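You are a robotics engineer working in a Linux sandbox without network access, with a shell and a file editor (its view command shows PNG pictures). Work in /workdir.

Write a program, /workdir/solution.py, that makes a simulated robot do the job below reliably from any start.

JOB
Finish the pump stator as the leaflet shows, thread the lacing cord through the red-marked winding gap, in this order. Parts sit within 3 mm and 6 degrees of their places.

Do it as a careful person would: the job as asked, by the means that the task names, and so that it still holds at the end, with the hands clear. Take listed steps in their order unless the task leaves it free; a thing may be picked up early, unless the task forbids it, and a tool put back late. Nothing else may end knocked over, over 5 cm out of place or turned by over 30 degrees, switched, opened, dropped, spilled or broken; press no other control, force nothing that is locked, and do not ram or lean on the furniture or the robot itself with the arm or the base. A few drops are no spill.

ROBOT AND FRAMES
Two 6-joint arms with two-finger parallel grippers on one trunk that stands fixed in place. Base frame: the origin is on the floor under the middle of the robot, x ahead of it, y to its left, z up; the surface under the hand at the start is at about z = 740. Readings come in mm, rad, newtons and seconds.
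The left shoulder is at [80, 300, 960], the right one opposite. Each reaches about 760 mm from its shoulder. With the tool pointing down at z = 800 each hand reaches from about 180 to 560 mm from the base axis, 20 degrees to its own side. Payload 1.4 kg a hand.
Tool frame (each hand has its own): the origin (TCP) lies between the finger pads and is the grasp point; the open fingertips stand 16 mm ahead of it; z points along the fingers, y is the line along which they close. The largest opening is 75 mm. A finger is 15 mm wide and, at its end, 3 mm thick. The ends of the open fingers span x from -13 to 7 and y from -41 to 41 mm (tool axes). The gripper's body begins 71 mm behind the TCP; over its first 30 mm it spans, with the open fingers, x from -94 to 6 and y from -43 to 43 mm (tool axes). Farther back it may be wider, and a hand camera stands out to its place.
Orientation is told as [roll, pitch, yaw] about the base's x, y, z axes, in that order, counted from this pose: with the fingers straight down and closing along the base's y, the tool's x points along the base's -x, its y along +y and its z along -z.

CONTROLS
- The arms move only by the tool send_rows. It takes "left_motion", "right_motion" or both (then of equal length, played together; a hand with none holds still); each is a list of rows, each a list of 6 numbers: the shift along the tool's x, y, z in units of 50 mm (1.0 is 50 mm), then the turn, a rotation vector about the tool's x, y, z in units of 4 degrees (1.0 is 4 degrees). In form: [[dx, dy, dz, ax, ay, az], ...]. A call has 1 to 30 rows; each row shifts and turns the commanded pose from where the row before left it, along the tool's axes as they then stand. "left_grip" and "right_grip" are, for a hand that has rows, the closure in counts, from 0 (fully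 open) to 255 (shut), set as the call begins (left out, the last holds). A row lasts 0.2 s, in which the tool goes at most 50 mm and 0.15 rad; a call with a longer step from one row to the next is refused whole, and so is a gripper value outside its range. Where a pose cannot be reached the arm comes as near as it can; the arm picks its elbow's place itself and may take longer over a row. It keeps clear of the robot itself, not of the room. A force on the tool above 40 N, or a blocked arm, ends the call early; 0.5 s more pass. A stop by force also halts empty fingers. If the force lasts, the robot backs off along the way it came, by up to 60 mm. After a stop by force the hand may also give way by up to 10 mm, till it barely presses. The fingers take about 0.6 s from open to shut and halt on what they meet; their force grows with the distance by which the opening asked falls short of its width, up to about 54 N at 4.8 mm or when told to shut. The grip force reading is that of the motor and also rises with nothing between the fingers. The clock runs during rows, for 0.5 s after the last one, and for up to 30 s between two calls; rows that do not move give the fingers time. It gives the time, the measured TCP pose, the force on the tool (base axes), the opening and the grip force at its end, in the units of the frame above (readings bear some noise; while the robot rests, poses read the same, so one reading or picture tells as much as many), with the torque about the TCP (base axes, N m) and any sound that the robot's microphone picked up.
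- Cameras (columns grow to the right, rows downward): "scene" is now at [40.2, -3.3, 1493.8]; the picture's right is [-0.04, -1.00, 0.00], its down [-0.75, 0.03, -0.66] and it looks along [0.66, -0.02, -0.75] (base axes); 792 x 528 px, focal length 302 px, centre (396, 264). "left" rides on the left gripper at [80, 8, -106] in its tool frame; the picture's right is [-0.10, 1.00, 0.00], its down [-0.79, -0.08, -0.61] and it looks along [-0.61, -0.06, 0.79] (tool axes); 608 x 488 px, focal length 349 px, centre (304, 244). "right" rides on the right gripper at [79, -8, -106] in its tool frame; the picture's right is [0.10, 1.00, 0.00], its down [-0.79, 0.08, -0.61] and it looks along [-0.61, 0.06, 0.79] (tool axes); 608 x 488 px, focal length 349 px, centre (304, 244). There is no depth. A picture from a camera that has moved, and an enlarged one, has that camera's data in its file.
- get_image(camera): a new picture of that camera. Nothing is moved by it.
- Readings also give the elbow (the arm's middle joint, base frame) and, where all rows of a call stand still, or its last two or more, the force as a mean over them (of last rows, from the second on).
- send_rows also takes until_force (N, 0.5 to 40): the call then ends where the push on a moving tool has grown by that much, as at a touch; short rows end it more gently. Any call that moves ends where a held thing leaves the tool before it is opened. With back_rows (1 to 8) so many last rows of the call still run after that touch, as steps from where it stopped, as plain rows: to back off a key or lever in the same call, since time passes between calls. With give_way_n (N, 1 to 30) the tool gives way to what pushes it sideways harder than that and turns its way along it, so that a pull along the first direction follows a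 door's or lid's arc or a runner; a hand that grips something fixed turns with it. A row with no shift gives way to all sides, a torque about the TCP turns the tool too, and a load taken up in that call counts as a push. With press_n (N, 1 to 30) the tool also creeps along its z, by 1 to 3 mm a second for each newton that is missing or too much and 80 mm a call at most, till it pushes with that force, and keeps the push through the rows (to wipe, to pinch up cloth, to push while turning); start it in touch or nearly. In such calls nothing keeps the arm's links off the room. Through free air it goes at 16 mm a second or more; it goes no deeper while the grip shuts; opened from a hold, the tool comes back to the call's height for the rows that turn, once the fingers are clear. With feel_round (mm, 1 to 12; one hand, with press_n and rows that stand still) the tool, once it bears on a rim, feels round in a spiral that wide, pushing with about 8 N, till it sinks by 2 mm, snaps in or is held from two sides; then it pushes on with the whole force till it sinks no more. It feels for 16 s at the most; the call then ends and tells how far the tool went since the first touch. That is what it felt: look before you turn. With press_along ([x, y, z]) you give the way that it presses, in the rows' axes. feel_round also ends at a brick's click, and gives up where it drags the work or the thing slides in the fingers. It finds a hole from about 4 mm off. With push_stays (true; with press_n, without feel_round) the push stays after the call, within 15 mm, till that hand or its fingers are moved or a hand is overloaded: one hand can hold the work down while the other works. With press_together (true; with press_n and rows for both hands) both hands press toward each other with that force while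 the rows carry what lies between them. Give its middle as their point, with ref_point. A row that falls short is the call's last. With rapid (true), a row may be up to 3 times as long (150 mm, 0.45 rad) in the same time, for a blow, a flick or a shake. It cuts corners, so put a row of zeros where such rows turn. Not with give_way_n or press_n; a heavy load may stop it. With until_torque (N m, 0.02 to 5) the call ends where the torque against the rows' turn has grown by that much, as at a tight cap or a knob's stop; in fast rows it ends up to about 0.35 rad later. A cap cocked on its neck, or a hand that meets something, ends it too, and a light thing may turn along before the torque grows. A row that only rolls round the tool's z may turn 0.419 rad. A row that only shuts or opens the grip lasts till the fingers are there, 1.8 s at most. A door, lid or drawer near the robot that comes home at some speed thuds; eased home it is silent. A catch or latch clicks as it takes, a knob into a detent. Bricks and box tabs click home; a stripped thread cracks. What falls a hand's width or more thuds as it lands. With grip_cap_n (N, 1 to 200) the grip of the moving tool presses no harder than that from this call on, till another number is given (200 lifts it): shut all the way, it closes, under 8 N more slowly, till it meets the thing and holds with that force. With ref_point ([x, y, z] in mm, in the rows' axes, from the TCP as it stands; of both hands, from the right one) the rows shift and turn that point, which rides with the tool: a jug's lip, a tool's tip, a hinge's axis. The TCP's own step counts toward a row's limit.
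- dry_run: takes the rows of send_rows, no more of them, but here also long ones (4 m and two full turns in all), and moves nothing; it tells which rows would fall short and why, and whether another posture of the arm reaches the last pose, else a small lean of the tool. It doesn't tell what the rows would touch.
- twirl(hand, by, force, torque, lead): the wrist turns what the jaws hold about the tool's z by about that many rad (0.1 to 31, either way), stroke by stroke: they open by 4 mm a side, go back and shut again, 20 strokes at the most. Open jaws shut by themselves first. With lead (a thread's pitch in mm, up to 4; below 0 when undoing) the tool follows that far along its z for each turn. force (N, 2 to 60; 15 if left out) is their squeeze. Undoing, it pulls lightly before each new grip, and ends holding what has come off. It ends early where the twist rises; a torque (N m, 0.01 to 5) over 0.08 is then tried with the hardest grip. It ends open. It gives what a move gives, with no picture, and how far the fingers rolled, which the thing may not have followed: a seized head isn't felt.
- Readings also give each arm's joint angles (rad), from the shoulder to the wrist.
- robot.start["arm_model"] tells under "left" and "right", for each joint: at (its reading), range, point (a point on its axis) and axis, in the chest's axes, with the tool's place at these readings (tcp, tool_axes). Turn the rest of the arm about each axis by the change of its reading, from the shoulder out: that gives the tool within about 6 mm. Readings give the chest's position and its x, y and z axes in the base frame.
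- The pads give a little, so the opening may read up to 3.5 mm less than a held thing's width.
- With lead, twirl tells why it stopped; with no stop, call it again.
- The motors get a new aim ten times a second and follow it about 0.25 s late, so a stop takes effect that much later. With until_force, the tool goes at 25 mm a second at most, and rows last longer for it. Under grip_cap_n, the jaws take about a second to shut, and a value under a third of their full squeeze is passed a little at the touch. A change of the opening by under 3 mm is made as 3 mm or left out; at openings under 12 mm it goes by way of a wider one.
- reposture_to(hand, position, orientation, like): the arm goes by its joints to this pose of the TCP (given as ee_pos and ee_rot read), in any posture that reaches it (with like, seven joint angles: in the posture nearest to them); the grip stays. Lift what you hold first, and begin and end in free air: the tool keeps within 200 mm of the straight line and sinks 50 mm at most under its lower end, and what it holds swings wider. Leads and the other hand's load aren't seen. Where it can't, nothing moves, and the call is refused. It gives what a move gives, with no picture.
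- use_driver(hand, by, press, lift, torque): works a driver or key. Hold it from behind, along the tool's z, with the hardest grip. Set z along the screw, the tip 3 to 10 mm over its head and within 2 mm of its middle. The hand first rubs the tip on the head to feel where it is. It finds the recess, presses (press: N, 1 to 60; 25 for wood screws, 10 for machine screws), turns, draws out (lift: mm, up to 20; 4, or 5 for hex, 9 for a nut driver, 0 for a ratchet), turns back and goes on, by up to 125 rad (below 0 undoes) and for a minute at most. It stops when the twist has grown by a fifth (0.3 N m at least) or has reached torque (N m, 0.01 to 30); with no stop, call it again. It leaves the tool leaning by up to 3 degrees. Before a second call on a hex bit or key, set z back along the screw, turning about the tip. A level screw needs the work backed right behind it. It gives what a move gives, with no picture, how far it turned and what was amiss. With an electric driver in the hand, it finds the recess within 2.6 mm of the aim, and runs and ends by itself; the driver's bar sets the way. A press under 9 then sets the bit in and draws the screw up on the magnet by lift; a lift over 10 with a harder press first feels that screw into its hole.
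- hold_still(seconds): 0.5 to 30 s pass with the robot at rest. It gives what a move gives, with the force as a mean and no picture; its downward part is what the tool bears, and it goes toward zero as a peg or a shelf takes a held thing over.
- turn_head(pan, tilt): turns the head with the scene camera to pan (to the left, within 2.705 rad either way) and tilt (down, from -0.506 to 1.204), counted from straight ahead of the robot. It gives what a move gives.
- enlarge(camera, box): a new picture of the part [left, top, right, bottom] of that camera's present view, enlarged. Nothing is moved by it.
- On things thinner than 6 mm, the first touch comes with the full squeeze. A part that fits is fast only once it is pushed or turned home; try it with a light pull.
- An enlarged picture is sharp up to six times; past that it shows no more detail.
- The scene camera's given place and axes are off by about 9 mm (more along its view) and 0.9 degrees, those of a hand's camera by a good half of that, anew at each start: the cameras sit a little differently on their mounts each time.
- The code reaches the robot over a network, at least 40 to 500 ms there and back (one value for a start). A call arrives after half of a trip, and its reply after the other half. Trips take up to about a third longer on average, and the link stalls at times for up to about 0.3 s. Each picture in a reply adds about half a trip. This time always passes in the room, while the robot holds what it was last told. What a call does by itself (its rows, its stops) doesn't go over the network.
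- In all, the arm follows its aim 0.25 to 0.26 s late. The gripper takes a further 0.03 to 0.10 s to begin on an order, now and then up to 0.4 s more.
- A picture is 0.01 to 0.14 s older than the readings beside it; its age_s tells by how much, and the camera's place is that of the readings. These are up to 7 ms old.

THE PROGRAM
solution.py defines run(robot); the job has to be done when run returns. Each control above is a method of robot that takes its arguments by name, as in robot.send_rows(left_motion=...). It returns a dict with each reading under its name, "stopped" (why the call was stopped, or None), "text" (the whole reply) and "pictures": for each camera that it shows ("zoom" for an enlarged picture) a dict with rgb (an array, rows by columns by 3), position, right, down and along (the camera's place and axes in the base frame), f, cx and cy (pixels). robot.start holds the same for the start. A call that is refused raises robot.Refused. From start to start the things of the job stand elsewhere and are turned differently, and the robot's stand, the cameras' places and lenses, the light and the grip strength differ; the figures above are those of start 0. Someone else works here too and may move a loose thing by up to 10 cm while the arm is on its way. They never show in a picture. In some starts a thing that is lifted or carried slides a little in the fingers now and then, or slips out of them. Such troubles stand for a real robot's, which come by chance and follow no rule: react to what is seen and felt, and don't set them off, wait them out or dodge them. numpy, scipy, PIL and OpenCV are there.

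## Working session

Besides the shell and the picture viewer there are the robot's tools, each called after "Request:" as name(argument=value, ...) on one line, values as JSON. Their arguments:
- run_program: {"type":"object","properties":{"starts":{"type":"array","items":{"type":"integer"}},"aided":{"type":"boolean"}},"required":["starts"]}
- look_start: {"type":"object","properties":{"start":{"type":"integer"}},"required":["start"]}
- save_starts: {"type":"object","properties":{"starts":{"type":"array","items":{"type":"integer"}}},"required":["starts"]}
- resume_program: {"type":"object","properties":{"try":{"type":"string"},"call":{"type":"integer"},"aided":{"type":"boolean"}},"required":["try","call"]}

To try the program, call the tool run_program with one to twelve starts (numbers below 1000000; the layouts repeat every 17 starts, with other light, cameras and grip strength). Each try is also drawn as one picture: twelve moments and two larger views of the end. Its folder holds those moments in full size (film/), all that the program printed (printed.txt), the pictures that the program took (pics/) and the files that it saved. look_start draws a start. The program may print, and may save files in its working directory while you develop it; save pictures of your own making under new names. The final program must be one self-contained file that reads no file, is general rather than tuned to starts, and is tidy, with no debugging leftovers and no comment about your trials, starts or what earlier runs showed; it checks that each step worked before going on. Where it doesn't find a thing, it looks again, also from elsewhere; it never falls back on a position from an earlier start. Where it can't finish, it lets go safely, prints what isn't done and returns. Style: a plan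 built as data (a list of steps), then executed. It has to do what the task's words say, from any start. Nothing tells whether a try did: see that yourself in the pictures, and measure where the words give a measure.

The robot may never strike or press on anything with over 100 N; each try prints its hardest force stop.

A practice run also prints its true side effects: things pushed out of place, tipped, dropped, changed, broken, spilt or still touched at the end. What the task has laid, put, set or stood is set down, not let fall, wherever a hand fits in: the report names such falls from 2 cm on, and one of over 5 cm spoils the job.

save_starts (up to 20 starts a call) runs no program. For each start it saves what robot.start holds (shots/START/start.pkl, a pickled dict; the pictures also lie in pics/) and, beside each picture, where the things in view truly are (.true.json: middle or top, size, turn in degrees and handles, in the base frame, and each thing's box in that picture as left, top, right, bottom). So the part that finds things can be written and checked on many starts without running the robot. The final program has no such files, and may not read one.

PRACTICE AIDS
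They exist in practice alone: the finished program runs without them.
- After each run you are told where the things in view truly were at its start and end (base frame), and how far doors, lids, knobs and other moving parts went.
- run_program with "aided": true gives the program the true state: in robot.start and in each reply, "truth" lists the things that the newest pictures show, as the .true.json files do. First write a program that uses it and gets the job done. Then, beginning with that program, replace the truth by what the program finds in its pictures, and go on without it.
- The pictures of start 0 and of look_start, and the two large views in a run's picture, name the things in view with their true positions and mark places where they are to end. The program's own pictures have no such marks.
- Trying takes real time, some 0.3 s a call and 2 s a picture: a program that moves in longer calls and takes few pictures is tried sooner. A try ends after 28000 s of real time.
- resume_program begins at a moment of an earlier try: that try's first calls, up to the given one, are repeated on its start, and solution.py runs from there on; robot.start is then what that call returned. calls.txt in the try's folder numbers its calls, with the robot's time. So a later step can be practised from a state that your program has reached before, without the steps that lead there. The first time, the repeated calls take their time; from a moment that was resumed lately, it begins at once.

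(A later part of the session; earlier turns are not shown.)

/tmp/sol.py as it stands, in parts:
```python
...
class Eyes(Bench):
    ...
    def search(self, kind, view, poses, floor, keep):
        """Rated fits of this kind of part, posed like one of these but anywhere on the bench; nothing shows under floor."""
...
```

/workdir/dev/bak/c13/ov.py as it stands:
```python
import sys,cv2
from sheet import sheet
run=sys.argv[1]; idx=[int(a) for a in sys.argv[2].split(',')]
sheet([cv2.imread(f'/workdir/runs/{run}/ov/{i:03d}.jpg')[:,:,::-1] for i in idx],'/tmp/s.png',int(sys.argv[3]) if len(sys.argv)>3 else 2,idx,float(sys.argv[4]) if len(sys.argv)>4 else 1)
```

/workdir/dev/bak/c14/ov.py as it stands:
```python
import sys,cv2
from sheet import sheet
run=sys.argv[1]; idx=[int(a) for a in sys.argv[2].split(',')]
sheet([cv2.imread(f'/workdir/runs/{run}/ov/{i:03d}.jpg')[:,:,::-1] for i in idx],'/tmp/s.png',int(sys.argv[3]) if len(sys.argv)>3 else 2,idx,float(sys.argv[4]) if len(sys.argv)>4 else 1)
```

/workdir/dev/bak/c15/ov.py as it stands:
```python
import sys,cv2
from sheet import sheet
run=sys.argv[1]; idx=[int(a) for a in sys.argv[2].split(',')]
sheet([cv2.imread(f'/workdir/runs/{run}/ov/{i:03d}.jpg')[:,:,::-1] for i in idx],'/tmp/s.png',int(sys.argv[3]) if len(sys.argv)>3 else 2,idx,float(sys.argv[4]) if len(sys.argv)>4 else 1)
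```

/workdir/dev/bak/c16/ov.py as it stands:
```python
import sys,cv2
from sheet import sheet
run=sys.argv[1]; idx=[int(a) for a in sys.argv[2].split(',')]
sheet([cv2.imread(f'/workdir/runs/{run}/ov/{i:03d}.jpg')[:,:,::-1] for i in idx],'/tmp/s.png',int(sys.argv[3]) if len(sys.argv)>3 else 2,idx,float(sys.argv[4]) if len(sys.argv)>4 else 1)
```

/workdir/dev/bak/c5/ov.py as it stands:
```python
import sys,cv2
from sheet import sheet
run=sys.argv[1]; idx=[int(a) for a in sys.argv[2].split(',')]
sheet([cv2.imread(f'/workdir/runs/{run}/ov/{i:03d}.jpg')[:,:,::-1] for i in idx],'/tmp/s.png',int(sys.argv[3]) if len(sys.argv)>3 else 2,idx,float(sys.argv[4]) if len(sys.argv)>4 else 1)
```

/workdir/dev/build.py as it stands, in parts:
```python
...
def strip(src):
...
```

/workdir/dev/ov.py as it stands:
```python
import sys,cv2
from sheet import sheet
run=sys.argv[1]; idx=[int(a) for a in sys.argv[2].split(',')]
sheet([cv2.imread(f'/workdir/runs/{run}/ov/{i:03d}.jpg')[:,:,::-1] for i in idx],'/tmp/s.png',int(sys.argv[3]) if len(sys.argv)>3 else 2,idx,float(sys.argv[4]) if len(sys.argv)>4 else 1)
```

```bash
cd /workdir; grep -vE "^ *[0-9]+ c[0-9]+ t[0-9]+   " runs/054_start67/log.txt | grep -E "^ *[0-9]+ c[0-9]+" | cut -c1-170 | grep -vE "route|CHECKP|stator|vantage" | sed -n '30,150p'
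```

```text
  164 c36 t111 TRUTH lacing bodkin [ -52. -151.  -93.] t90 y-90 
  164 c36 t111 ===== 18 bodkin in the marked gap cpu 39 MB 153 
  381 c39 t153 rests 0.91 151 [-0.94 -3.69  1.71 -0.   -0.15  0.01] [ov17]
  382 c39 t153 cord [ov18]
  400 c43 t172 rests 0.86 169 [ 0.78  3.59  1.54 -0.15 -0.05  0.39] [ov19]
  401 c43 t172 cord [ov20]
  411 c43 t172 tow 12 112.00 right [ 0.57 -0.04 -0.82] [0.06 1.   0.  ] [ -88.96 -193.18  -90.06] 
  424 c53 t194 astride [ov21]
  428 c55 t196 pinched 0.00 [ov22]
  433 c57 t199 towed 0.00 [ov23]
  444 c59 t206 towed 0.00 [ov24]
  455 c61 t213 towed 0.00 [ov25]
  469 c64 t221 towed 0.00 [ov26]
  479 c68 t231 lying lacing bodkin [((0.5), (0.65), ([-144., -121.,  -89.]), ([-0.09, -1.  ,  0.  ])), ((0.5), (0.72), ([-144., -121.,  -89.]), ([-0.08, -1.  ,  0.  ])), 
  485 c70 t238 rests 0.85 145 [-1.62 -3.54  0.79 -0.01 -0.1   0.23] [ov28]
  498 c70 t238 study [(0, (0.71), (0.75), ([-146.4, -120.8,  -88.7]), ([ 0.05, -0.99,  0.09])), (0, (0.81), (0.91), ([-146. , -121.5,  -94.2]), ([-1.  ,  0.03,  0.03])), 
  505 c72 t247 rests 0.69 166 [-0.54  1.65  2.9  -0.24  0.16  0.12] [ov30]
  508 c72 t247 study [((1.11), (0.6), (0.65), ([-145.9, -121.9,  -93.3]), ([-1.  ,  0.04,  0.  ])), ((1.01), (0.54), (0.57), ([-145.9, -121.9,  -93.3]), ([ 1.  , -0.04,  
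  508 c72 t247 TRUTH lacing bodkin [-142. -119.  -94.] t180 y-96 
  531 c72 t247 chain 17.26 [('right', 112)] 15.00 
  548 c75 t275 look right lacing bodkin 0.72 108 [ 1.44  3.67 -1.53 -0.53 -0.36  0.18] [0.78 0.38 1.27] [ov32]
  552 c77 t279 look right lacing bodkin 0.82 124 [ 1.37  3.15 -1.47 -0.38 -1.09  0.05] [1.41 0.61 1.4 ] [ov33]
  557 c79 t284 look right lacing bodkin 0.46 55 [ 0.59  0.18 -0.93  0.35 -0.02  0.64] [0.28 1.42 0.38] [ov34]
  562 c81 t287 look right lacing bodkin 0.43 52 [-0.5  -0.02  0.45  0.73  0.27  0.09] [0.33 1.42 0.49] [ov35]
  566 c83 t291 closing False [-0.68  0.61 -1.07  0.2  -0.12 -0.14] 
  570 c84 t293 closed 3.60 [-0.51  0.56 -0.64  0.13 -0.35 -0.12] [-1.67 -1.6   2.21] 
  576 c86 t296 held lacing bodkin 0.66 0.46 35 [ 0.91  0.1   0.25  0.34 -0.91 -0.31] [ov36]
  577 c86 t296 chain 4.50 [('right', 204)] 15.00 
  597 c91 t304 held lacing bodkin 0.69 0.35 27 [-0.44 -0.35 -0.02 -0.04  0.29 -0.39] [ov40]
  597 c91 t304 watched 0.90 97 [ 1.75  0.02  0.25 -0.61  0.12  0.09] [ov41]
  610 c97 t314 held lacing bodkin 0.54 0.38 21 [-0.9  -0.56 -0.15 -0.2   0.99 -0.45] [ov44]
  611 c97 t314 watched 0.93 98 [ 0.67  0.04  0.4  -0.52  0.74  0.32] [ov45]
  621 c102 t320 held lacing bodkin 0.60 0.38 26 [ 0.21 -0.45  0.12 -0.07 -0.15 -0.44] [ov48]
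  622 c102 t320 watched 0.94 99 [ 0.93 -0.16  0.6   0.01  0.47 -0.27] [ov49]
  622 c102 t320 AT 3.54 [-0.54  0.54 -0.66] 
  636 c108 t327 held lacing bodkin 0.56 0.29 25 [ 0.44 -0.15  0.12  0.04 -0.24 -0.24] [ov52]
  637 c108 t327 watched 0.95 76 [-0.26 -1.19  0.93 -0.   -0.04 -0.14] [ov53]
  637 c108 t327 ENTRY True -5.52 [ 0.08 -0.08  0.76] 
  659 c117 t339 held lacing bodkin 0.62 0.38 24 [-1.31 -0.25 -0.31 -0.15  1.3  -0.14] [ov56]
  660 c117 t339 watched 0.87 45 [ 0.49  0.33 -0.   -0.08  0.05 -0.05] [ov57]
  660 c117 t339 RELEASE True ((13.316929471221297), ([-0.11,  0.11, -0.11])) 
  694 c121 t345 SEATED 0.60 123 [ 4.63  0.15 13.49  0.53 -0.24 -0.02] 
  694 c121 t345 examine left [ov60]
  694 c121 t345 examine right [ov61]
  694 c121 t345 TRUTH lbo a-135.0 r59.4 z1 t180 y-135 
  694 c121 t345 ===== 19 drawing the bodkin out of the gap cpu 151 MB 160 
  696 c121 t345 bore 32 [(22.0), (26.999999999999996)] 11.81 
  719 c130 t375 pinch [ov63]
  721 c131 t377 cord 2.90 
  729 c136 t382 pushed [ov64]
  751 c143 t395 SEATED 0.47 31 [-10.7   -8.68   9.24  -8.97  17.95  -1.42] 
  751 c143 t395 examine right [ov67]
  751 c143 t395 TRUTH lbo a-138.4 r58.8 z7 t162 y-125 
  757 c143 t395 fingering 6 3.96 left [[ -0.87   0.5    0.  ]
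  802 c161 t446 nudged [ 0.01  0.68 -0.62 -0.17  0.01  0.33] [ov72]
  828 c167 t460 SEATED 0.45 19 [ 3.98 -7.67 -7.29 -8.41  8.34 89.72] 
  828 c167 t460 examine right [ov75]
  828 c167 t460 TRUTH lbo a-136.3 r63.7 z5 t163 y-118 
  856 c171 t474 SEATED 0.29 39 [-12.49 -10.18   3.45 -11.43  17.94  -1.8 ] 
  856 c171 t474 examine left [ov79]
  856 c171 t474 examine right [ov80]
  856 c171 t474 TRUTH lbo a-136.3 r63.7 z5 t163 y-118 
  885 c175 t494 SEATED 0.30 42 [-12.51 -10.4    4.68 -11.94  17.93  -1.88] 
  885 c175 t494 examine left [ov84]
  885 c175 t494 examine right [ov85]
  885 c175 t494 TRUTH lbo a-136.3 r63.7 z5 t163 y-118 
  912 c179 t513 SEATED 0.28 41 [ 5.03 -3.84  2.8  -9.47  0.04 -0.  ] 
  912 c179 t513 examine left [ov89]
  912 c179 t513 examine right [ov90]
  912 c179 t513 TRUTH lbo a-136.3 r63.7 z5 t163 y-118 
  918 c180 t513 TROUBLE the lacing bodkin is not where it should be Traceback (most recent call last):
  933 c182 t513 SEATED 0.23 31 [ 5.   -1.15  7.96 -4.09  0.01  0.  ] 
  933 c182 t513 examine left [ov94]
  933 c182 t513 examine right [ov95]
  933 c182 t513 TRUTH lbo a-136.3 r63.7 z5 t163 y-118 
  961 c186 t547 SEATED 0.36 47 [ 4.95  1.84 15.41  0.03  0.01 -0.01] 
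  961 c186 t547 examine left [ov99]
  961 c186 t547 examine right [ov100]
  961 c186 t547 TRUTH lbo a-136.3 r63.7 z5 t163 y-118 
  991 c190 t568 SEATED 0.45 56 [ 4.94  2.54 15.2   0.58  0.02 -0.  ] 
  991 c190 t568 examine left [ov104]
  991 c190 t568 examine right [ov105]
  991 c190 t568 TRUTH lbo a-136.3 r63.7 z5 t163 y-118 
 1004 c193 t595 lying lacing bodkin [] [ov106]
 1009 c195 t600 lying lacing bodkin [((0.14), (0.37), ([ -20., -144.,  -89.]), ([-0.72, -0.69,  0.  ])), ((0.1), (0.28), ([ -15., -141.,  -89.]), ([-0.8, -0.6,  0. ])), (
 1012 c197 t604 lying lacing bodkin [((0.08), (0.33), ([-73., -32., -89.]), ([-0.99, -0.16,  0.  ]))] [ov108]
 1014 c198 t604 lying lacing bodkin [((0.54), (0.75), ([121., 118., -89.]), ([-0.92, -0.4 ,  0.  ])), ((0.5), (0.77), ([152., 112., -89.]), ([-0.93, -0.37, -0.  ])), ((0.
 1017 c200 t611 rests 0.00 0 [0. 0. 0. 0. 0. 0.] [ov110]
 1018 c200 t611 study [(0, 0.0, 0.0, ([120.6, 118.4, -88.9]), ([-0., -1.,  0.])), (0, 0.0, 0.0, ([120.6, 118.4, -88.9]), ([-1.,  0.,  0.])), (0, 0.0, 0.0, ([120.6, 118.4,
 1021 c202 t614 rests 0.00 0 [0. 0. 0. 0. 0. 0.] [ov112]
 1021 c202 t614 study [(0, 0.0, 0.0, ([151.6, 111.8, -89. ]), ([-0., -1., -0.])), (0, 0.0, 0.0, ([151.6, 111.8, -89. ]), ([-1.,  0., -0.])), (0, 0.0, 0.0, ([151.6, 111.8,
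 1023 c203 t614 lying lacing bodkin [((0.09), (0.35), ([ -61., -258.,  -89.]), ([ 0.02, -1.  ,  0.  ])), ((0.07), (0.32), ([-79., -32., -89.]), ([-0.99, -0.14, -0.  ]))] 
 1024 c204 t614 lying lacing bodkin [] [ov115]
 1026 c205 t614 lying lacing bodkin [] [ov116]
 1027 c206 t614 lying lacing bodkin [] [ov117]
 1030 c208 t622 lying lacing bodkin [] [ov118]
 1033 c210 t626 lying lacing bodkin [] [ov119]
 1037 c212 t630 lying lacing bodkin [((0.12), (0.39), ([ -97., -237.,  -89.]), ([ 0., -1.,  0.])), ((0.11), (0.38), ([ -97., -236.,  -89.]), ([ 0., -1.,  0.])), ((0.09), 
 1039 c214 t633 lying lacing bodkin [] [ov121]
 1042 c216 t637 lying lacing bodkin [] [ov122]
 1045 c218 t640 lying lacing bodkin [((0.07), (0.28), ([-48., 300., -89.]), ([-0.34, -0.94, -0.  ])), ((0.06), (0.26), ([-32., 333., -89.]), ([-0.56, -0.83, -0.  ]))] [ov
 1051 c221 t649 lying lacing bodkin [((0.61), (0.78), ([152., 112., -89.]), ([-0.93, -0.37, -0.01])), ((0.59), (0.75), ([121., 118., -89.]), ([-0.92, -0.4 ,  0.  ])), ((0
 1052 c222 t649 lying lacing bodkin [] [ov125]
 1053 c223 t649 lying lacing bodkin [] [ov126]
 1055 c224 t649 lying lacing bodkin [((0.16), (0.3), ([ -41., -487.,  -89.]), ([ 0.75, -0.66,  0.  ])), ((0.15), (0.38), ([ -39., -487.,  -89.]), ([ 0.76, -0.65, -0.  ]))
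 1057 c225 t649 lying lacing bodkin [((0.1), (0.29), ([ -50., -478.,  -89.]), ([ 0.75, -0.67,  0.  ])), ((0.1), (0.39), ([ -53., -474.,  -89.]), ([ 0.76, -0.65, -0.  ])),
 1058 c226 t649 lying lacing bodkin [((0.09), (0.32), ([-306., -395.,  -89.]), ([ 0.01, -1.  ,  0.  ])), ((0.09), (0.31), ([-306., -507.,  -89.]), ([ 0.01, -1.  ,  0.  ])
 1060 c227 t649 lying lacing bodkin [((0.12), (0.28), ([-116.,  434.,  -89.]), ([ 0.57, -0.82, -0.  ])), ((0.12), (0.28), ([-115.,  435.,  -89.]), ([ 0.59, -0.81,  0.  ])
 1062 c228 t649 lying lacing bodkin [((0.17), (0.35), ([-79., 439., -89.]), ([-0.49, -0.87,  0.  ])), ((0.17), (0.35), ([-79., 439., -89.]), ([-0.49, -0.87,  0.  ])), ((0
 1064 c229 t649 lying lacing bodkin [((0.21), (0.5), ([-102.,  428.,  -89.]), ([ 0.82, -0.57,  0.  ])), ((0.2), (0.52), ([-101.,  430.,  -89.]), ([ 0.86, -0.5 , -0.  ])),
 1067 c231 t661 lying lacing bodkin [] [ov133]
 1070 c233 t665 lying lacing bodkin [((0.11), (0.42), ([ -94., -165.,  -89.]), ([-0.01, -1.  , -0.  ])), ((0.1), (0.4), ([ -94., -186.,  -89.]), ([-0.01, -1.  , -0.  ])),
 1073 c235 t669 lying lacing bodkin [((0.11), (0.4), ([-46., 223., -89.]), ([-0.99, -0.1 , -0.  ])), ((0.1), (0.38), ([-53., 222., -89.]), ([-0.99, -0.12, -0.  ])), ((0.0
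 1077 c237 t673 lying lacing bodkin [((0.12), (0.3), ([ -42., -472.,  -89.]), ([ 0.97, -0.23, -0.  ])), ((0.1), (0.29), ([ -66., -465.,  -89.]), ([ 0.99, -0.16, -0.  ])),
 1080 c239 t677 lying lacing bodkin [] [ov137]
 1083 c241 t680 lying lacing bodkin [((0.11), (0.33), ([ -72., -464.,  -89.]), ([ 0.81, -0.58, -0.  ])), ((0.09), (0.27), ([ -61., -474.,  -89.]), ([ 0.88, -0.48, -0.  ])
 1086 c243 t684 lying lacing bodkin [((0.12), (0.27), ([-95., 434., -89.]), ([ 0.91, -0.42, -0.  ])), ((0.12), (0.25), ([-94., 435., -89.]), ([ 0.93, -0.36, -0.  ])), ((0
 1088 c245 t688 lying lacing bodkin [] [ov140]
 1091 c247 t692 lying lacing bodkin [((0.17), (0.46), ([-86., 436., -89.]), ([ 0.99, -0.12, -0.  ])), ((0.14), (0.38), ([-93., 434., -89.]), ([ 0.94, -0.34, -0.  ])), ((0
 1092 c248 t692 TROUBLE the lacing bodkin is not where it should be Traceback (most recent call last):
 1093 c248 t692 SEATED 0.00 0 [ 5. -0. -7.  0.  0.  0.] 
```

```bash
cd /workdir; grep -nE "^ *[0-9]+ c(12[1-9]|13[0-9]|14[0-3]) " runs/054_start67/log.txt | cut -c1-200; cd dev;  ./py ov.py 054_start67 60,61,63,64,66,67,72,79 4 0.8
```

```text
176:  667 c121 t345 stator right 0.84 102 [-0.8   0.45 -0.11 -0.07  0.22  0.05] [ov59]
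177:  694 c121 t345 SEATED 0.60 123 [ 4.63  0.15 13.49  0.53 -0.24 -0.02] 
178:  694 c121 t345 examine left [ov60]
179:  694 c121 t345 examine right [ov61]
180:  694 c121 t345 TRUTH lbo a-135.0 r59.4 z1 t180 y-135 
181:  694 c121 t345 ===== 19 drawing the bodkin out of the gap cpu 151 MB 160 
182:  694 c121 t345 CHECKPOINT 121 step 19 
183:  696 c121 t345 bore 32 [(22.0), (26.999999999999996)] 11.81 
184:  698 c121 t345 vantage left 0.99 2 [-137.09  188.64  202.74] 
185:  698 c121 t345 route [0, 1] 1.33 14 25 
186:  710 c123 t365 stator left 0.73 446 [-3.2  -0.78  0.82 -0.45  0.35  0.28] [ov62]
187:  712 c124 t368   settle [ 0.58 -0.1   4.34] [ 2.06  2.07 -1.52] 
188:  714 c125 t370   settle [-0.05 -0.89 -1.17] [ 0.82  0.8  -1.01] 
189:  714 c125 t370   lead 10.33 [ 0.42 -0.42 -1.17] lag [ 0.41 -0.97  2.3 ] [ 0.82  0.8  -1.01] 
190:  715 c126 t371   lead 8.77 [-0.05  0.05 -2.48] lag [1.21 0.27 0.29] [-2.   -1.42  0.17] 
191:  716 c127 t372   lead 5.46 [ 0.26 -0.26 -2.13] lag [ 1.27 -0.24 -0.85] [-1.5  -1.71  0.76] 
192:  717 c128 t374   lead 2.75 [-0.19  0.19 -0.55] lag [ 0.99  0.07 -0.55] [-1.33 -1.43  0.63] 
193:  718 c129 t375   lead 0.33 [ 0.25 -0.25 -0.47] lag [ 1.38 -0.2  -0.8 ] [-1.86 -2.2   0.48] 
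194:  719 c130 t375 pinch [ov63]
195:  721 c131 t377 cord 2.90 
196:  721 c131 t377   lead 20.37 [ 0.61 -0.61  0.69] lag [ 1.47 -0.2  -0.59] [-0.26 -0.19  0.23] 
197:  723 c132 t378   lead 16.38 [ 0.69 -0.69 -1.11] lag [ 1.8  -0.52 -2.11] [-2.72 -2.93  0.49] 
198:  725 c133 t380   lead 11.32 [ 0.53 -0.53 -0.13] lag [ 1.17 -1.38 -1.58] [-3.23 -2.71  0.75] 
199:  727 c134 t381   lead 9.88 [ 0.77 -0.77  0.28] lag [ 3.4  -0.03 -1.3 ] [-4.23 -3.89  2.05] 
200:  728 c135 t382   lead 9.51 [-0.01  0.01  0.44] lag [ 5.45  2.91 -1.28] [-6.43 -5.9   3.53] 
201:  729 c136 t382 pushed [ov64]
202:  735 c139 t387 route [0, 1] 1.79 14 25 
203:  737 c140 t391 route [0, 72, 1] 2.69 13.50 25 
204:  742 c142 t395 stator right 0.64 261 [-0.53  0.44  0.86  0.24  0.1   0.27] [ov65]
205:  744 c143 t395 stator right 0.64 239 [-0.03  0.02  0.05 -0.01 -0.02  0.01] [ov66]
206:  751 c143 t395 SEATED 0.47 31 [-10.7   -8.68   9.24  -8.97  17.95  -1.42] 
207:  751 c143 t395 examine right [ov67]
208:  751 c143 t395 TRUTH lbo a-138.4 r58.8 z7 t162 y-125 
209:  757 c143 t395 fingering 6 3.96 left [[ -0.87   0.5    0.  ]
212:  758 c143 t395 route [0, 1] 4.55 13.02 25 
```

View /tmp/s.png

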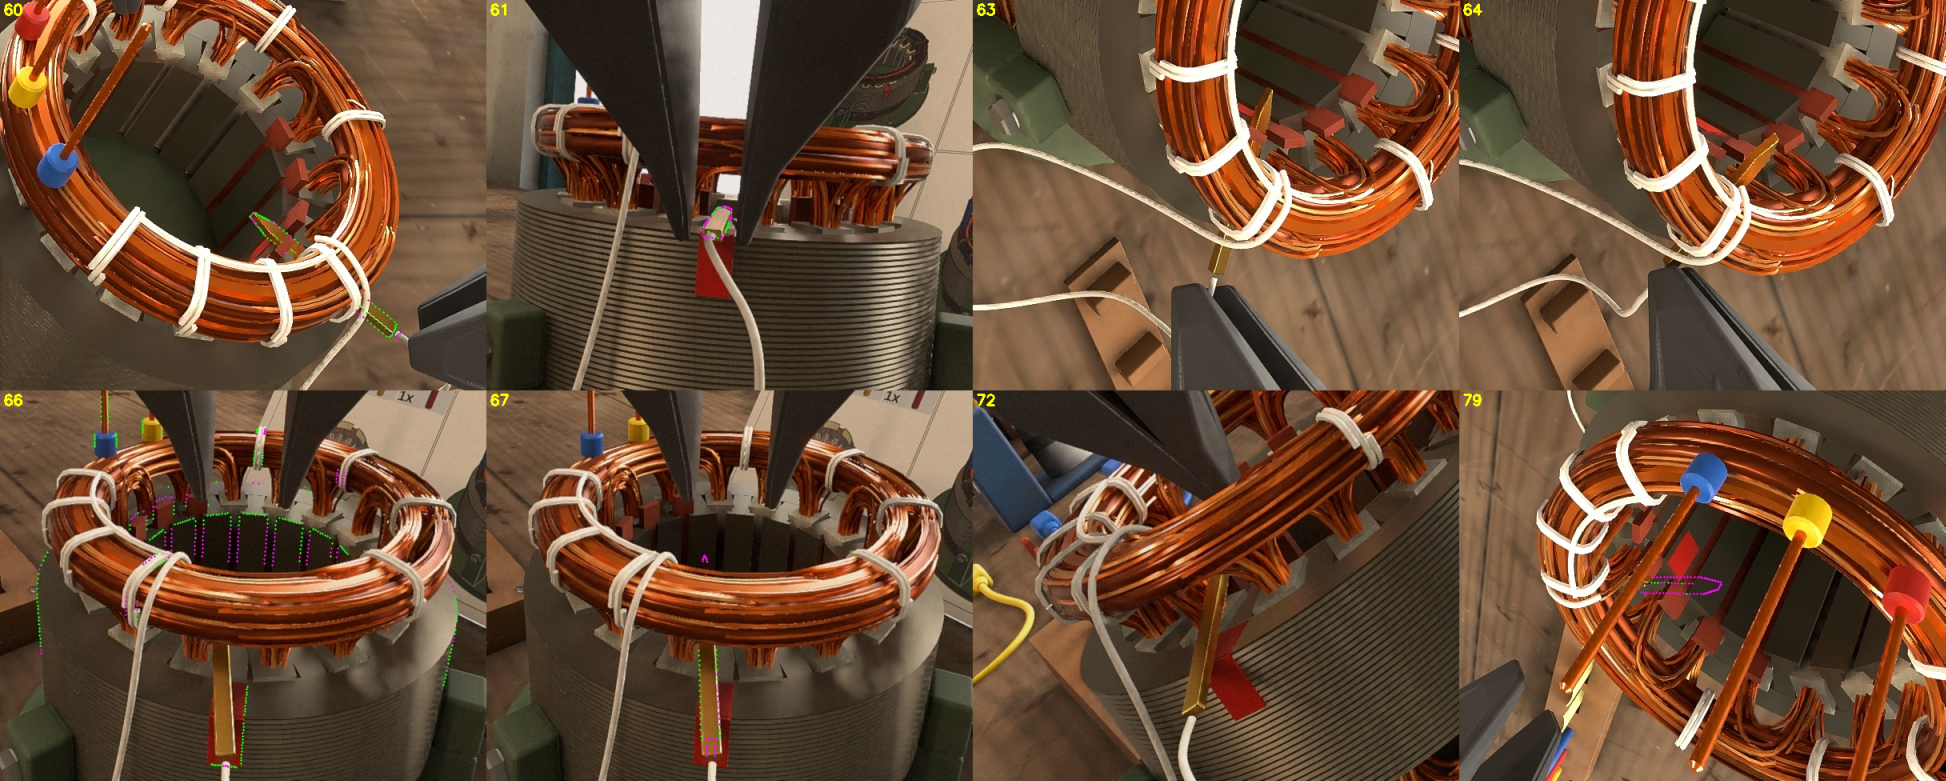

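```bash
cd /workdir/dev; cat grips.py; grep -n "class Bodkin" -A75 shapes.py
```

```text
from eyes import *

# ---------------------------------------------------------------- choosing grips


def scarce(margin, ample, weight):
    """The cost of a margin that is less than ample."""
    return weight * max(1 / margin - 1 / ample, 0)


class Hold:
    """A way to hold a part: the tool's pose in the part's frame, the width between the pads, how much wider they come, their force."""

    def __init__(self, T, width, cost=0.0, gape=13.0, force=200):
        self.T, self.width, self.cost, self.gape, self.force = T, width, cost, gape, force

    @property
    def opening(self):
        return self.width + self.gape


def pinch(height, heading, tilt, bite):
    """The tool's pose with its fingertips bite mm beyond a part's middle line at this height."""
    return shift(Z * height) @ tool_axes(heading, tilt) @ shift(Z * (bite - Gripper.TIP))


def sheet_pinch(side, along, tilt, dip=7.0):
    """Pads on a separator's faces, coming from one side, their lowest corner dip mm under its top edge."""
    slope = np.tan(np.radians(tilt))
    behind, ahead = min(17 - along, dip * slope), min(17 + along, dip / slope, 12 * np.cos(np.radians(tilt)))
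    middle = along + (behind - ahead) / 2
    chord = shift(-X * Separator.RADIUS) @ station(side * np.degrees(middle / Separator.RADIUS), Separator.RADIUS)
    corner = shift(0, side * (along - middle), Separator.LENGTH - dip)
    return chord @ corner @ tool_axes(-90 * side, tilt) @ shift(-Gripper.FRONT, 0, -Gripper.TIP)


def rim_pinch(roll, along, tilt, heading):
    """A light hold on the curved rims of a lying separator, along which its bend keeps it stiff."""
    lying = Separator.lying(roll)
    floor = apply(lying, Separator(HERE).spots)[:, 2].min()
    tool = turn(Z, heading) @ shift(along, 0, floor + 0.4) @ tool_axes(0, tilt) @ shift(-Gripper.FRONT, 0, -Gripper.TIP)
    return Hold(inv(lying) @ tool, Separator.LENGTH, 30, force=3)


def level_pinch(kind, roll, along, tilt, dip, heading=0):
    """A hold on the sides of a lying part, the pads' lowest corner ahead of its middle and under its top by these mm."""
    height, width = np.roll(kind.HALF, roll // 90)
    tool = shift(along, 0, height - dip) @ tool_axes(heading, tilt) @ shift(-Gripper.FRONT, 0, -Gripper.TIP)
    return Hold(inv(kind.lying(roll)) @ tool, 2 * width, 10 / dip + 15 / (kind.LENGTH / 2 - abs(along)))


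@functools.lru_cache(None)
def holds_for(kind):
    if kind is Wedge:
        holds = [Hold(pinch(59, 0, tilt, 5), 9, abs(tilt - 53) / 4) for tilt in (20, 35, 44, 47, 50, 53, 56, 59, 62, 65, 80)]
        holds += [Hold(pinch(31, 0, tilt, 5), 9, 2) for tilt in (70, 90, 110)]
        holds += [Hold(pinch(height, 0, 90, 1.2), 9, 8) for height in (31, 50)]
    elif kind is Separator:
        holds = [Hold(sheet_pinch(side, along, tilt), 1, abs(tilt - 45) / 8 + abs(along) / 10)
                 for side in (-1, 1) for along in (-12, -4, 4, 11) for tilt in (26, 34, 42, 50, 58, 64, 70, 74, 78)]
        holds += [rim_pinch(roll, along, tilt, heading) for heading in (-90, 90)
                  for roll, along, tilt in ((0, 0, 0), (0, -4, 22), (0, -4, 42), (180, 6, 0), (180, -15, 22), (180, -15, 42))]
    elif kind is Bodkin:
        holds = [level_pinch(kind, roll, along, tilt, dip) for roll, dips in ((0, (2.4, 3.5, 5)), (90, (3.2, 4.2)))
                 for dip in dips for tilt in (20, 26, 32, 38, 44, 50, 56) for along in (-22, -26)]
        holds += [level_pinch(kind, roll, along, tilt, dip, heading) for roll, dip in ((0, 2.4), (90, 4))
                  for along in (0, 16) for tilt in (0, 30) for heading in (0, 180)]
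        holds += [Hold(hold.T, hold.width, hold.cost + 20, 6) for hold in holds[-16:]]
    else:
        holds = [Hold(pinch(41, 0, tilt, 5), 7.6, abs(tilt - 50) / 6) for tilt in range(35, 72, 5)]
        holds += [Hold(pinch(height, 0, 90, 3.5), 7.6, 8) for height in (8, 37)]
    return [Hold(S @ hold.T, hold.width, hold.cost, hold.gape, hold.force) for S in kind.symmetries() for hold in holds]


class Seat:
    """Where a part belongs. Lifts are counted from its pose T along out, the way by which it comes in.

    It enters at STROKE, aimed within PLAY; ENTRY deeper it is within ASTRAY of the middle, unless it has gone past.
    It is let go between LEAST and DROP, and the hand goes back by RETREAT. FORCE tells that it bears on something.
    ways are the poses, with their costs, in which it may be brought; rests are those in which it may then be found.
    The other hand's camera helps once it has been tried ALONE times, or where its own doesn't show the part's ends.
    """

    ENTRY, ASTRAY, FORCE, RETREAT, LOOSE, ALONE = 8, 3.0, 3.5, 40, spread(0.8, 2), 0
    out, part, arm, watched, released = Z, None, None, False, np.inf

    def over(self, way, lift):
        return shift(self.out * lift) @ way

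    def find(self, views):
        """The pose in which these pictures show its part at rest, no farther out than where it was let go, or None."""
        rests = [T for T in self.rests if self.offset(T)[0] < self.released + 4]
        likely = sorted(rests, key=lambda T: -refine(self.part, views, T, self.LOOSE, (8, 4)).merit)[:8]
        fit = max((refine(self.part, views, T, self.LOOSE, (8, 5, 3, 2)) for T in likely), key=lambda fit: fit.merit)
        log("SEATED", fit.share, fit.count, twist_to(HERE, inv(self.T) @ fit.T))
        return fit.T if fit.share > 0.45 and fit.count >= 20 else None

    def remedy(self, part):
        """The way, the points and the goal of the push that sets the part right, if it needs one."""
        if self.offset(part.T)[0] > 2.8:
            return -Z, apply(part.T, level_ring(np.multiply(part.HALF, 0.7), part.LENGTH)), self.T
        return None

    def offset(self, T):
        """The lift of this pose, and how far its middle line misses the mouth's middle."""
        lift = (T[:3, 3] - self.T[:3, 3]) @ self.out
        miss = apply(T, Z * max(self.STROKE - lift, 0)) - self.T[:3, 3]
        return lift, miss - miss @ self.out * self.out


class Slot(Seat):
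    kind, STROKE, LEAST, DROP, PLAY = Wedge, Wedge.LENGTH - Stator.WEDGE_REST, 27, 36, 1.0
    ASTRAY, ALONE = 4.5, 2

    def __init__(self, angle):
        self.name, self.T = f"slot wedge at {angle:g} degrees", station(angle, Stator.SLOT, -self.STROKE)
        self.ways = [(self.T, 0)]

    def find(self, views):
        """Seen across the bore, a wedge is an even dark red in front of the striped copper; find where that ends."""
        lifts = np.arange(-6, 45, 0.5)
        face = apply(self.T, [[(-Wedge.HALF[0], y, Wedge.LENGTH + lift) for y in np.linspace(-2.6, 2.6, 13)] for lift in lifts])
        tops = []
        for view in views:
            if unit(self.T[:3, 3] + Z * self.STROKE - view.T[:3, 3]) @ self.T[:3, 0] > 0.6 and view.shows(face[:16, 6]).all():
                colour = np.log(sample(view.plain, view.project(face)[0]) + 6)
                even = (colour.mean(2).std(1) < 0.2) & ((colour[..., 0] - colour[..., 1]).mean(1) > 0.7)
                tops.append(lifts[np.argmin(even)])
        tops = [top for top in tops if top > -4]
        log("SEATED", tops)
        return self.over(self.T, max(min(tops) - 2, 0)) if tops else None


class Pocket(Seat):
    kind, STROKE, LEAST, DROP, PLAY = Separator, Stator.RING[3] - Stator.GROOVE_FLOOR, 0, 9, 1.0

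    def __init__(self, angle):
        self.name, self.T = f"phase separator at {angle:g} degrees", station(angle, Stator.GROOVE, Stator.GROOVE_FLOOR)
        self.ways = [(self.T @ turn(Y, lean), lean / 2) for lean in range(0, 25, 4)]
        self.rests = [self.T @ shift(X * foot * Stator.GROOVE_PLAY) @ turn(Y, lean)
                      for foot, lean in ((0, 0), (-1, 0), (1, 0), (-1, 5), (-1, 10), (1, -5), (1, -10))]
        self.bias = -0.45

    def remedy(self, part):
        outward, along = self.T[:3, 0], self.T[:3, 1]
        lean, aside = outward @ part.T[:3, 2], along @ (part.centre - self.T[:3, 3])
        if abs(lean) > 0.07:
            way = -outward * np.sign(lean)
            goal = shift(way * 0.75 + outward * self.bias) @ self.T
            self.bias -= 0.6 * np.sign(lean)
            return way, apply(part.T, [part.on_sheet(angle, part.LENGTH - 6) for angle in (-6, 0, 6)]), goal
        if abs(aside) > 2.3:
            rim = apply(part.T, [part.on_sheet(np.sign(along @ part.T[:3, 1] * aside) * part.SPAN, part.LENGTH - 8)])
            return unit(np.cross(rim[0], Z)) * np.sign(aside), rim, self.T
        return None


class Lead(Seat):
    STROKE, LEAST, DROP, PLAY = Stator.LEAD_TOP - Stator.COLLAR_TOP, 3, 18, 0.7

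    def __init__(self, kind):
        self.name, self.kind = f"{kind.NAME} on its lead", kind
        self.T = station(Stator.LEADS[kind.COLOUR], Stator.LEAD, Stator.COLLAR_TOP)
        self.ways = [(self.T @ turn(Z, angle), 0) for angle in range(0, 360, 15)]
        self.rests = [self.over(self.T, lift) for lift in range(0, 30, 3)]


class Gap(Seat):
    """The bodkin's place in the marked gap, with its eye at the stack's rim."""

    kind, STROKE, LEAST, DROP, PLAY = Bodkin, Bodkin.LENGTH, 6, 21, 1.5
    ASTRAY, FORCE, RETREAT, LOOSE = 3.5, 7, 17, np.r_[2.5, 2.5, 0.4, np.radians([0.5, 0.5, 4])]

    def __init__(self):
        self.name, self.out = "bodkin in the marked gap", station(Stator.GAP)[:3, 0]
        self.T = station(Stator.GAP, Stator.OUTSIDE - Bodkin.LENGTH, 6.5) @ turn(Y, 90)
        self.ways = [(self.T @ turn(Z, roll), 0) for roll in range(0, 360, 90)]
        self.aside, neck, waist = np.cross(Z, self.out), shift(self.out * Stator.SLOT), shift(self.out * 47.5)
        self.rests = [waist @ turn(Z, yaw) @ inv(waist) @ shift(-Z * drop) @ self.over(self.T, lift) @ turn(Z, roll)
                      for lift in range(-7, 27, 3) for roll, drop in ((0, 5), (90, 4), (180, 5))
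                      for yaw in (0, -4.5, 4.5, -10, 10, -17, 17, -24, 24) if abs(yaw) < 12 or lift < 9]
        # Its point may also ride on one of the wedges beside the gap.
        self.rests += [shift(self.aside * side * 5.5 + Z * 11.5) @ neck @ turn(Z, -side * yaw) @ turn(self.aside, pitch)
                       @ inv(neck) @ shift(-Z * 6.5) @ self.over(self.T, lift)
                       for side in (-1, 1) for yaw in (-4, 3, 10) for pitch in (18, 21.5) for lift in range(-3, 10, 3)]

    def remedy(self, part):
        aside = apply(part.T, Z * 8) @ self.aside
        if part.T[2, 3] > Stator.WEDGE_TOP:
            aside = 11 * np.sign(part.centre @ self.aside)
        elif abs(aside) < 6 or self.offset(part.T)[0] > 10:
            return None
        return -np.sign(aside) * self.aside, apply(part.T, part.spine(6, 15)), shift(-aside * self.aside) @ part.T


# The (arm, hold) pairs in turn, the pose that the last one leads to, the lift at which it lets go,
# and the part to begin with at its pose.
Chain = collections.namedtuple("Chain", "links way lift part start", defaults=(None, None, None))


class Planner(Eyes):
    """Finds a chain of holds, from hand to hand if need be, that takes a part into its seat."""

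    BACK_OFF, HOVER, APPROACH = 35.0, 11.0, 40.0
    HANDOVER = 25.0

    def __init__(self, robot):
        super().__init__(robot)
        self.stances, self.meetings, self.finger_gaps = {}, {}, {}

    def room_at(self, arm, T, opening, part):
        return self.clearance(arm, arm.joints_for(T), opening, (part,), False)

    def delivery_cost(self, arm, hold, seat, way, part):
        """The cost of leading a part to this pose with this hold, and the lift at which to let it go."""
        mouth = seat.over(way, seat.STROKE)
        gap = self.room_at(arm, seat.over(way, seat.DROP) @ hold.T, hold.width + 3, part)
        for lift in (0, self.HOVER) if gap > 0.3 else ():
            gap = min(gap, self.room_at(arm, seat.over(mouth, lift) @ hold.T, hold.width, part))
        unseen = hidden(mouth[None, :3, 3] + seat.out * 2, (mouth @ hold.T @ arm.mount)[:3, 3], self.stator.solid).any()
        options = [(np.inf, None)]
        for lift in np.arange(seat.DROP, seat.LEAST - 0.1, -3.0):
            T = seat.over(way, lift) @ hold.T
            gap = min(gap, self.room_at(arm, T, hold.width + 3, part)) if gap > 0.3 else gap
            if gap <= 0.3 or arm.spare(T) < 4:
                break
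            options.append((8 * unseen + (lift - seat.LEAST) / 2 + scarce(gap, 3.8, 16), lift))
        return min(options, key=lambda option: option[0])

    def pick_poses(self, tool):
        return np.array([tool, tool @ shift(-Z * self.BACK_OFF), shift(Z * 45) @ tool])

    def pick_cost(self, arm, T, hold, part):
        gap = self.room_at(arm, T @ hold.T, hold.width, part)
        for tool in self.pick_poses(T @ hold.T)[:2] if gap > 0 else ():
            gap = min(gap, self.room_at(arm, tool, hold.opening, part))
        return scarce(gap + 0.5, 6, 6) if gap > 0 else np.inf

    def handover_cost(self, giver, given, taken):
        gap = self.finger_gap(giver, given, giver.partner, taken)
        return scarce(gap, 12, 50) if gap > 3 and self.meeting(giver, given, taken) is not None else np.inf

    def finger_gap(self, giver, given, taker, taken):
        """The least gap between two hands that hold the same part, or come to it or leave it."""
        key = giver.name, given, taken
        if key not in self.finger_gaps:
            gaps = []
            for first, one, second, other in ((giver, given, taker, taken), (taker, taken, giver, given)):
                for back, opening in ((0, one.width), (0, one.opening), (self.BACK_OFF / 2, one.opening)):
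                    if min(gaps, default=1) > 0:
                        balls = first.gripper.balls(opening)[::2]
                        points = apply(inv(other.T) @ one.T @ shift(-Z * back), balls[:, :3])
                        gaps.append((second.gripper.distance(points, other.width) - balls[:, 3]).min())
            self.finger_gaps[key] = min(gaps)
        return self.finger_gaps[key]

    def meeting(self, giver, given, taken):
        """A pose of the giver's tool, low over the bench's free middle, at which the other hand can take over."""
        key = giver.name, given, taken
        if key not in self.meetings:
            self.meetings[key] = self.find_meeting(giver, given, giver.partner, taken)
        return self.meetings[key]

    def find_meeting(self, giver, given, taker, taken):
        if giver.name not in self.stances:
            middle = (giver.linkage.root[:3, 3] + taker.linkage.root[:3, 3]) / 2
            tools = np.tile(HERE, (40000, 1, 1))
            tools[:, :3, :3] = Rotation.from_quat(self.chance.normal(size=(len(tools), 4))).as_matrix()
            tools[:, :3, 3] = self.chance.uniform((-230, middle[1] - 70, 10), (-130, middle[1] + 70, 150), (len(tools), 3))
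            self.stances[giver.name] = tools[np.minimum(giver.spare(tools), giver.spare(tools @ shift(-Z * self.BACK_OFF))) > 20]
        tools = self.stances[giver.name]
        others = tools @ inv(given.T) @ taken.T
        spares = np.min([giver.spare(tools), taker.spare(others), taker.spare(others @ shift(-Z * self.BACK_OFF))], 0)
        merits = np.minimum(spares, 45) - tools[:, 2, 3] / 8
        for k in [k for k in np.argsort(-merits)[:25] if spares[k] > 14]:
            own, other = giver.joints_for(tools[k]), taker.joints_for(others[k])
            if (min(self.clearance(arm, joints, 25, carrying=False) for arm, joints in ((giver, own), (taker, other))) > 25
                    and self.elbow_room(giver, own, other, (given.opening, taken.opening)) > 1):
                return tools[k]
        return None

    def chain(self, seat, parts, holder=None):
        """The cheapest chain into the seat, searched backward; costly checks wait till their turn comes."""
        holds = {arm: holds_for(seat.kind) + [arm.hold] * (arm is holder) for arm in self.arms}
        queue, order, settled = [], itertools.count(), set()

        def offer(cost, chain, check=None):
            if cost < np.inf:
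                heapq.heappush(queue, (cost, next(order), chain, check))

        ways = np.array([way for way, _ in seat.ways])
        for arm in self.arms:
            for hold in holds[arm]:
                spares = np.min([arm.spare(seat.over(ways, lift) @ hold.T) for lift in (seat.DROP, seat.STROKE + self.APPROACH)], 0)
                for (way, cost), spare in zip(seat.ways, spares):
                    if spare > 4 and abs((way @ hold.T)[2, 1]) < 0.5:
                        offer(hold.cost + cost + scarce(spare, 45, 60), Chain([(arm, hold)], way), "delivery")
        while queue:
            cost, _, chain, check = heapq.heappop(queue)
            arm, hold = chain.links[0]
            if check == "pick":
                offer(cost + self.pick_cost(arm, chain.start, hold, chain.part), chain)
            elif chain.part:
                log("chain", cost, [(arm.name, holds[arm].index(hold)) for arm, hold in chain.links], chain.lift)
                return chain
            elif (arm, hold) in settled:
                continue
            elif check == "delivery":
                extra, lift = self.delivery_cost(arm, hold, seat, chain.way, holder and holder.held)
                offer(cost + extra, chain._replace(lift=lift))
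            elif check == "handover":
                offer(cost + self.handover_cost(arm, hold, chain.links[1][1]), chain)
            else:
                settled.add((arm, hold))
                if arm is holder and hold is holder.hold:
                    offer(cost, chain._replace(part=holder.held))
                for part in [] if holder else parts:
                    for T in part.twins():
                        spare = arm.spare(self.pick_poses(T @ hold.T)).min()
                        if spare > 6:
                            offer(cost + scarce(spare, 45, 60), chain._replace(part=part, start=T), "pick")
                for before in holds[arm.partner] if len(chain.links) < 4 else ():
                    if before.T[:3, 2] @ hold.T[:3, 2] < 0.2:
                        offer(cost + self.HANDOVER + before.cost,
                              chain._replace(links=[(arm.partner, before)] + chain.links), "handover")
        return None
252:class Bodkin(Part):
253-    """Its point leads; the cord leaves its other end and reaches CORD mm from the knot on the stator."""
254-
255-    NAME, CUE, HALF, LENGTH, CORD = "lacing bodkin", YELLOW, (1.5, 2.5), 58.0, 270.0
256-    SHOWN, ROLLS, EYE = (0, 15), (0, 90), 54.0
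257-    LOOKALIKES = [flip @ turn(Z, roll) for flip in (HERE, shift(Z * LENGTH) @ turn(X, 180)) for roll in range(0, 360, 90)]
258-    CORNERS = np.vstack([level_ring((1.35, 0.15), 0.4), level_ring((1.35, 2.3), 8), level_ring((1.35, 2.3), 57.9)])
259-
260-    @classmethod
261-    def symmetries(cls):
262-        return [turn(Z, angle) for angle in cls.TURNS]
263-
264-    def twins(self):
265-        return [self.T]
266-
267-    @property
268-    def tail(self):
269-        return apply(self.T, Z * self.LENGTH)
270-
271-    def edges(self, eye):
272-        rows = [contour(self.CORNERS, eye, self.CUE, (1.5, 0.6)), flanks(eye, np.zeros(3), 0.95, 60, 63, WHITE, 0.5)]
273-        sight = unit(eye - self.middle)
274-        if (np.abs(sight[:2]) * self.HALF[::-1] > 0.55).all():
275-            crease = np.r_[np.sign(sight[:2]) * (1.35, 2.3), 0]
276-            rows.append(edge(crease + Z * 9, crease + Z * 56, crease, EITHER))
277-        if unit(eye - Z * self.EYE)[0] > 0.3:
278-            rows.append(moved(shift(self.HALF[0], 0, self.EYE) @ turn(Y, 90), arc(1.1, 0, (1, 0), (-0.8, -0.2, 0.6, 0), 0.35)))
279-        return np.vstack(rows)
280-
281-    def favour(self, view, T):
282-        """The white cord tells its tail from its point."""
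283-        fan = np.array([[(x * k, y * k, 32 + k) for k in range(6)] for x in (-0.5, 0, 0.5) for y in (-0.5, 0, 0.5)])
284-        tail, point = (sample(view.shades, view.project(apply(T, self.middle + fan * way))[0])[..., 2].mean(1).max() for way in (1, -1))
285-        return 0.3 * np.tanh(2 * (tail - point))
286-
287-    def cord(self, view, T):
288-        """Frames on the bench, 2 mm apart with x along the cord, that follow it from the tail in a picture from above."""
289-        tail = view.at_height(view.project(apply(T, Z * self.LENGTH))[0], BENCH + 1.5)
290-        traces = [(0, [shift(tail) @ headed(unit(T[:3, 2] * (1, 1, 0))) @ shift(Y * aside)]) for aside in range(-3, 4)]
291-        probes = [[(x, y, 0) for x in (0.5, 1.5, 2.5)] for y in (-2.5, -0.5, 0.5, 2.5)]
292-        for _ in range(27):
293-            bends = [(score - angle ** 2 / 1000, frames, frames[-1] @ turn(Z, angle))
294-                     for score, frames in traces for angle in range(-24, 25, 6)]
295-            blue = sample(view.shades, view.project([apply(bend, probes) for _, _, bend in bends])[0])[..., 2].mean(2)
296-            traces = [(score + across @ (-1, 1, 1, -1), frames + [bend @ shift(X * 2)])
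297-                      for (score, frames, bend), across in zip(bends, blue)]
298-            traces = heapq.nlargest(30, traces, key=lambda trace: trace[0])
299-        return traces[0][1]
300-
301-
302-class Rests:
303-    """The bodkin's two rests and their plate, given as boxes."""
304-
305-    def __init__(self, boxes):
306-        self.boxes = boxes
307-
308-    def edges(self, eye):
309-        rows = []
310-        for (middle, half), (along, i, j) in itertools.product(self.boxes, ((X, Y, Z), (Y, X, Z), (Z, X, Y))):
311-            for one, other in itertools.product((i, -i), (j, -j) if along is Z else (j,)):
312-                corner, way = middle + (half - 0.2) * (one + other), along * (half - 1)
313-                if max((eye - corner) @ one, (eye - corner) @ other) > 0:
314-                    rows.append(edge(corner - way, corner + way, one + other, EITHER, 1 + half[1] / 40))
315-        return np.vstack(rows)
```

```bash
cd /workdir/dev; cat > pushes.py <<'E'
import sys,glob,re
for pat in sys.argv[1:]:
  for d in sorted(glob.glob(f'/workdir/runs/{pat}_start*')):
    try: L=open(d+'/log.txt').read().split('\n')
    except: continue
    n=int(d.split('start')[1]); on=False; out=[]; last=None; prev=None
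    for l in L:
        if 'TRUTH lbo' in l and not on: prev=l.split('TRUTH lbo')[1].strip()
        if '===== 19' in l: on=True; out.append(prev or '')
        if not on: continue
        if ' pulled ' in l or 'TROUBLE' in l: break
        if '  lead ' in l: last=l.split('lead ')[1].split()[0]
        if re.search(r' cord [0-9]',l): out.append('o'+l.split('cord ')[1].strip()[:3])
        if ' pushed [' in l: out.append('short '+last)
        if 'nudged' in l: out.append('NUDGE')
        if 'TRUTH lbo' in l:
            s=l.split('TRUTH lbo')[1].split(); s=' '.join([s[1],s[3],s[4]])
            if s not in out[-1]: out.append(s)
    if out: out[0]=' '.join(out[0].split()[1:2])
    print(d[-13:].split('/')[-1], 'L%d'%(n%17), ' | '.join(out))
E
./py pushes.py 049 050 052 053 054
```

```text
049_start187 L0 r57.3 | o2.2 | short 0.80 | r42.4 t0 y-134
049_start188 L1 r58.0 | o3.0 | short -0.79 | r43.2 t90 y-126
049_start189 L2 r57.3 | o2.3 | short 1.18 | r43.9 t0 y-127
049_start190 L3 r58.0 | o2.2 | short 0.74 | r43.1 t90 y-131
049_start191 L4 r58.0 | o2.0 | short 1.11 | r43.2 t0 y-135
049_start193 L6 r62.9 | o2.2 | short 1.45 | r42.4 t0 y-133
049_start194 L7 r57.3 | o2.0 | short 1.42 | r42.4 t0 y-136
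049_start195 L8 r62.9 | o2.2 | short 1.74 | r42.4 t0 y-136
049_start197 L10 r58.0 | o2.0 | short 1.19 | r42.4 t0 y-136
049_start198 L11 r58.0 | o2.2 | short 1.08 | r43.2 t0 y-134
049_start201 L14 r58.7 | o2.1 | short 1.11 | r43.2 t0 y-136
049_start202 L15 r57.3 | o2.1 | short 0.07 | r42.4 t0 y-134
050_start186 L16 r59.4 | o2.6 | short 0.88 | r47.2 t82 y-121 | NUDGE | r51.6 t180 y-138 | o3.3 | short 0.96 | r43.9 t180 y-135
050_start204 L0 r58.0 | o2.3 | short 1.01 | r43.9 t0 y-134
050_start205 L1 r57.3 | o2.6 | short 0.05 | r43.2 t90 y-127
050_start206 L2 r57.3 | o2.3 | short 1.38 | r43.9 t0 y-136
050_start207 L3 r63.6 | o2.8 | short 0.66 | r43.9 t90 y-127
050_start208 L4 r59.4 | o1.9 | short 0.87 | r42.4 t0 y-136
050_start210 L6 r60.8 | o2.1 | short 1.71 | r43.2 t0 y-137
050_start211 L7 r57.3 | o2.2 | short 1.00 | r43.1 t0 y-137
050_start214 L10 r58.0 | o1.9 | short 1.02 | r42.4 t0 y-137
050_start215 L11 r58.0 | o2.3 | short 1.02 | r43.9 t0 y-136
050_start218 L14 r59.4 | o2.2 | short 0.04 | r42.4 t0 y-136
050_start219 L15 r57.3 | o2.2 | short 1.29 | r42.4 t0 y-134
052_start213 L9 r58.0 | o2.1 | short 0.89 | r42.4 t0 y-134
052_start216 L12 r55.9 | o2.1 | short 1.48 | r42.4 t0 y-136
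052_start222 L1 r58.0 | o2.7 | short 0.82 | r43.2 t90 y-125
052_start224 L3 r61.5 | o2.7 | short -0.07 | r43.8 t90 y-128
052_start227 L6 r62.9 | o2.1 | short 1.31 | r43.9 t0 y-134
052_start228 L7 r58.7 | o2.1 | short 0.96 | r42.4 t0 y-136
052_start236 L15 r58.0 | o2.0 | short 1.91 | r42.4 t0 y-134
052_start245 L7 r60.1 | o2.2 | short 0.31 | r43.8 t0 y-137
052_start262 L7 r58.0 | o2.2 | short 1.71 | r42.4 t0 y-134
052_start305 L16 
052_start322 L16 r63.6 | o2.4 | short -2.63 | r45.5 t90 y-123
052_start339 L16 r59.4 | o2.6 | short 0.64 | r42.5 t90 y-130
053_start169 L16 r60.1 | o2.6 | short 0.66 | r42.4 t90 y-132
053_start203 L16 r61.5 | o2.6 | short 1.71 | r43.9 t90 y-130
053_start305 L16 r59.4 | o2.9 | short 5.50 | r53.0 t180 y-133 | o1.9 | short 1.41 | r43.8 t180 y-131
054_start101 L16 r60.8 | o1.9 | short 1.37 | r41.8 t90 y-130
054_start118 L16 r61.5 | o2.5 | short 0.77 | r42.5 t90 y-130
054_start135 L16 r60.1 | o3.0 | short 1.54 | r50.9 t90 y-134 | o2.5 | short 1.78 | r44.6 t90 y-133
054_start16 L16 r63.7 | o4.7 | short 2.33 | r34.7 t160 y-136
054_start33 L16 r57.3 | o3.1 | short 6.65 | r55.3 t162 y-135 | NUDGE | r57.3 t180 y-128 | o1.9 | short 1.49 | r43.1 t180 y-132
054_start50 L16 r62.9 | o2.2 | short 1.76 | r42.5 t90 y-130
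054_start67 L16 r59.4 | o2.9 | short 9.51 | r58.8 t162 y-125 | NUDGE | r63.7 t163 y-118
054_start84 L16 r61.5 | o2.6 | short 1.14 | r49.5 t90 y-134 | o1.9 | short 2.43 | r43.1 t0 y-137
```

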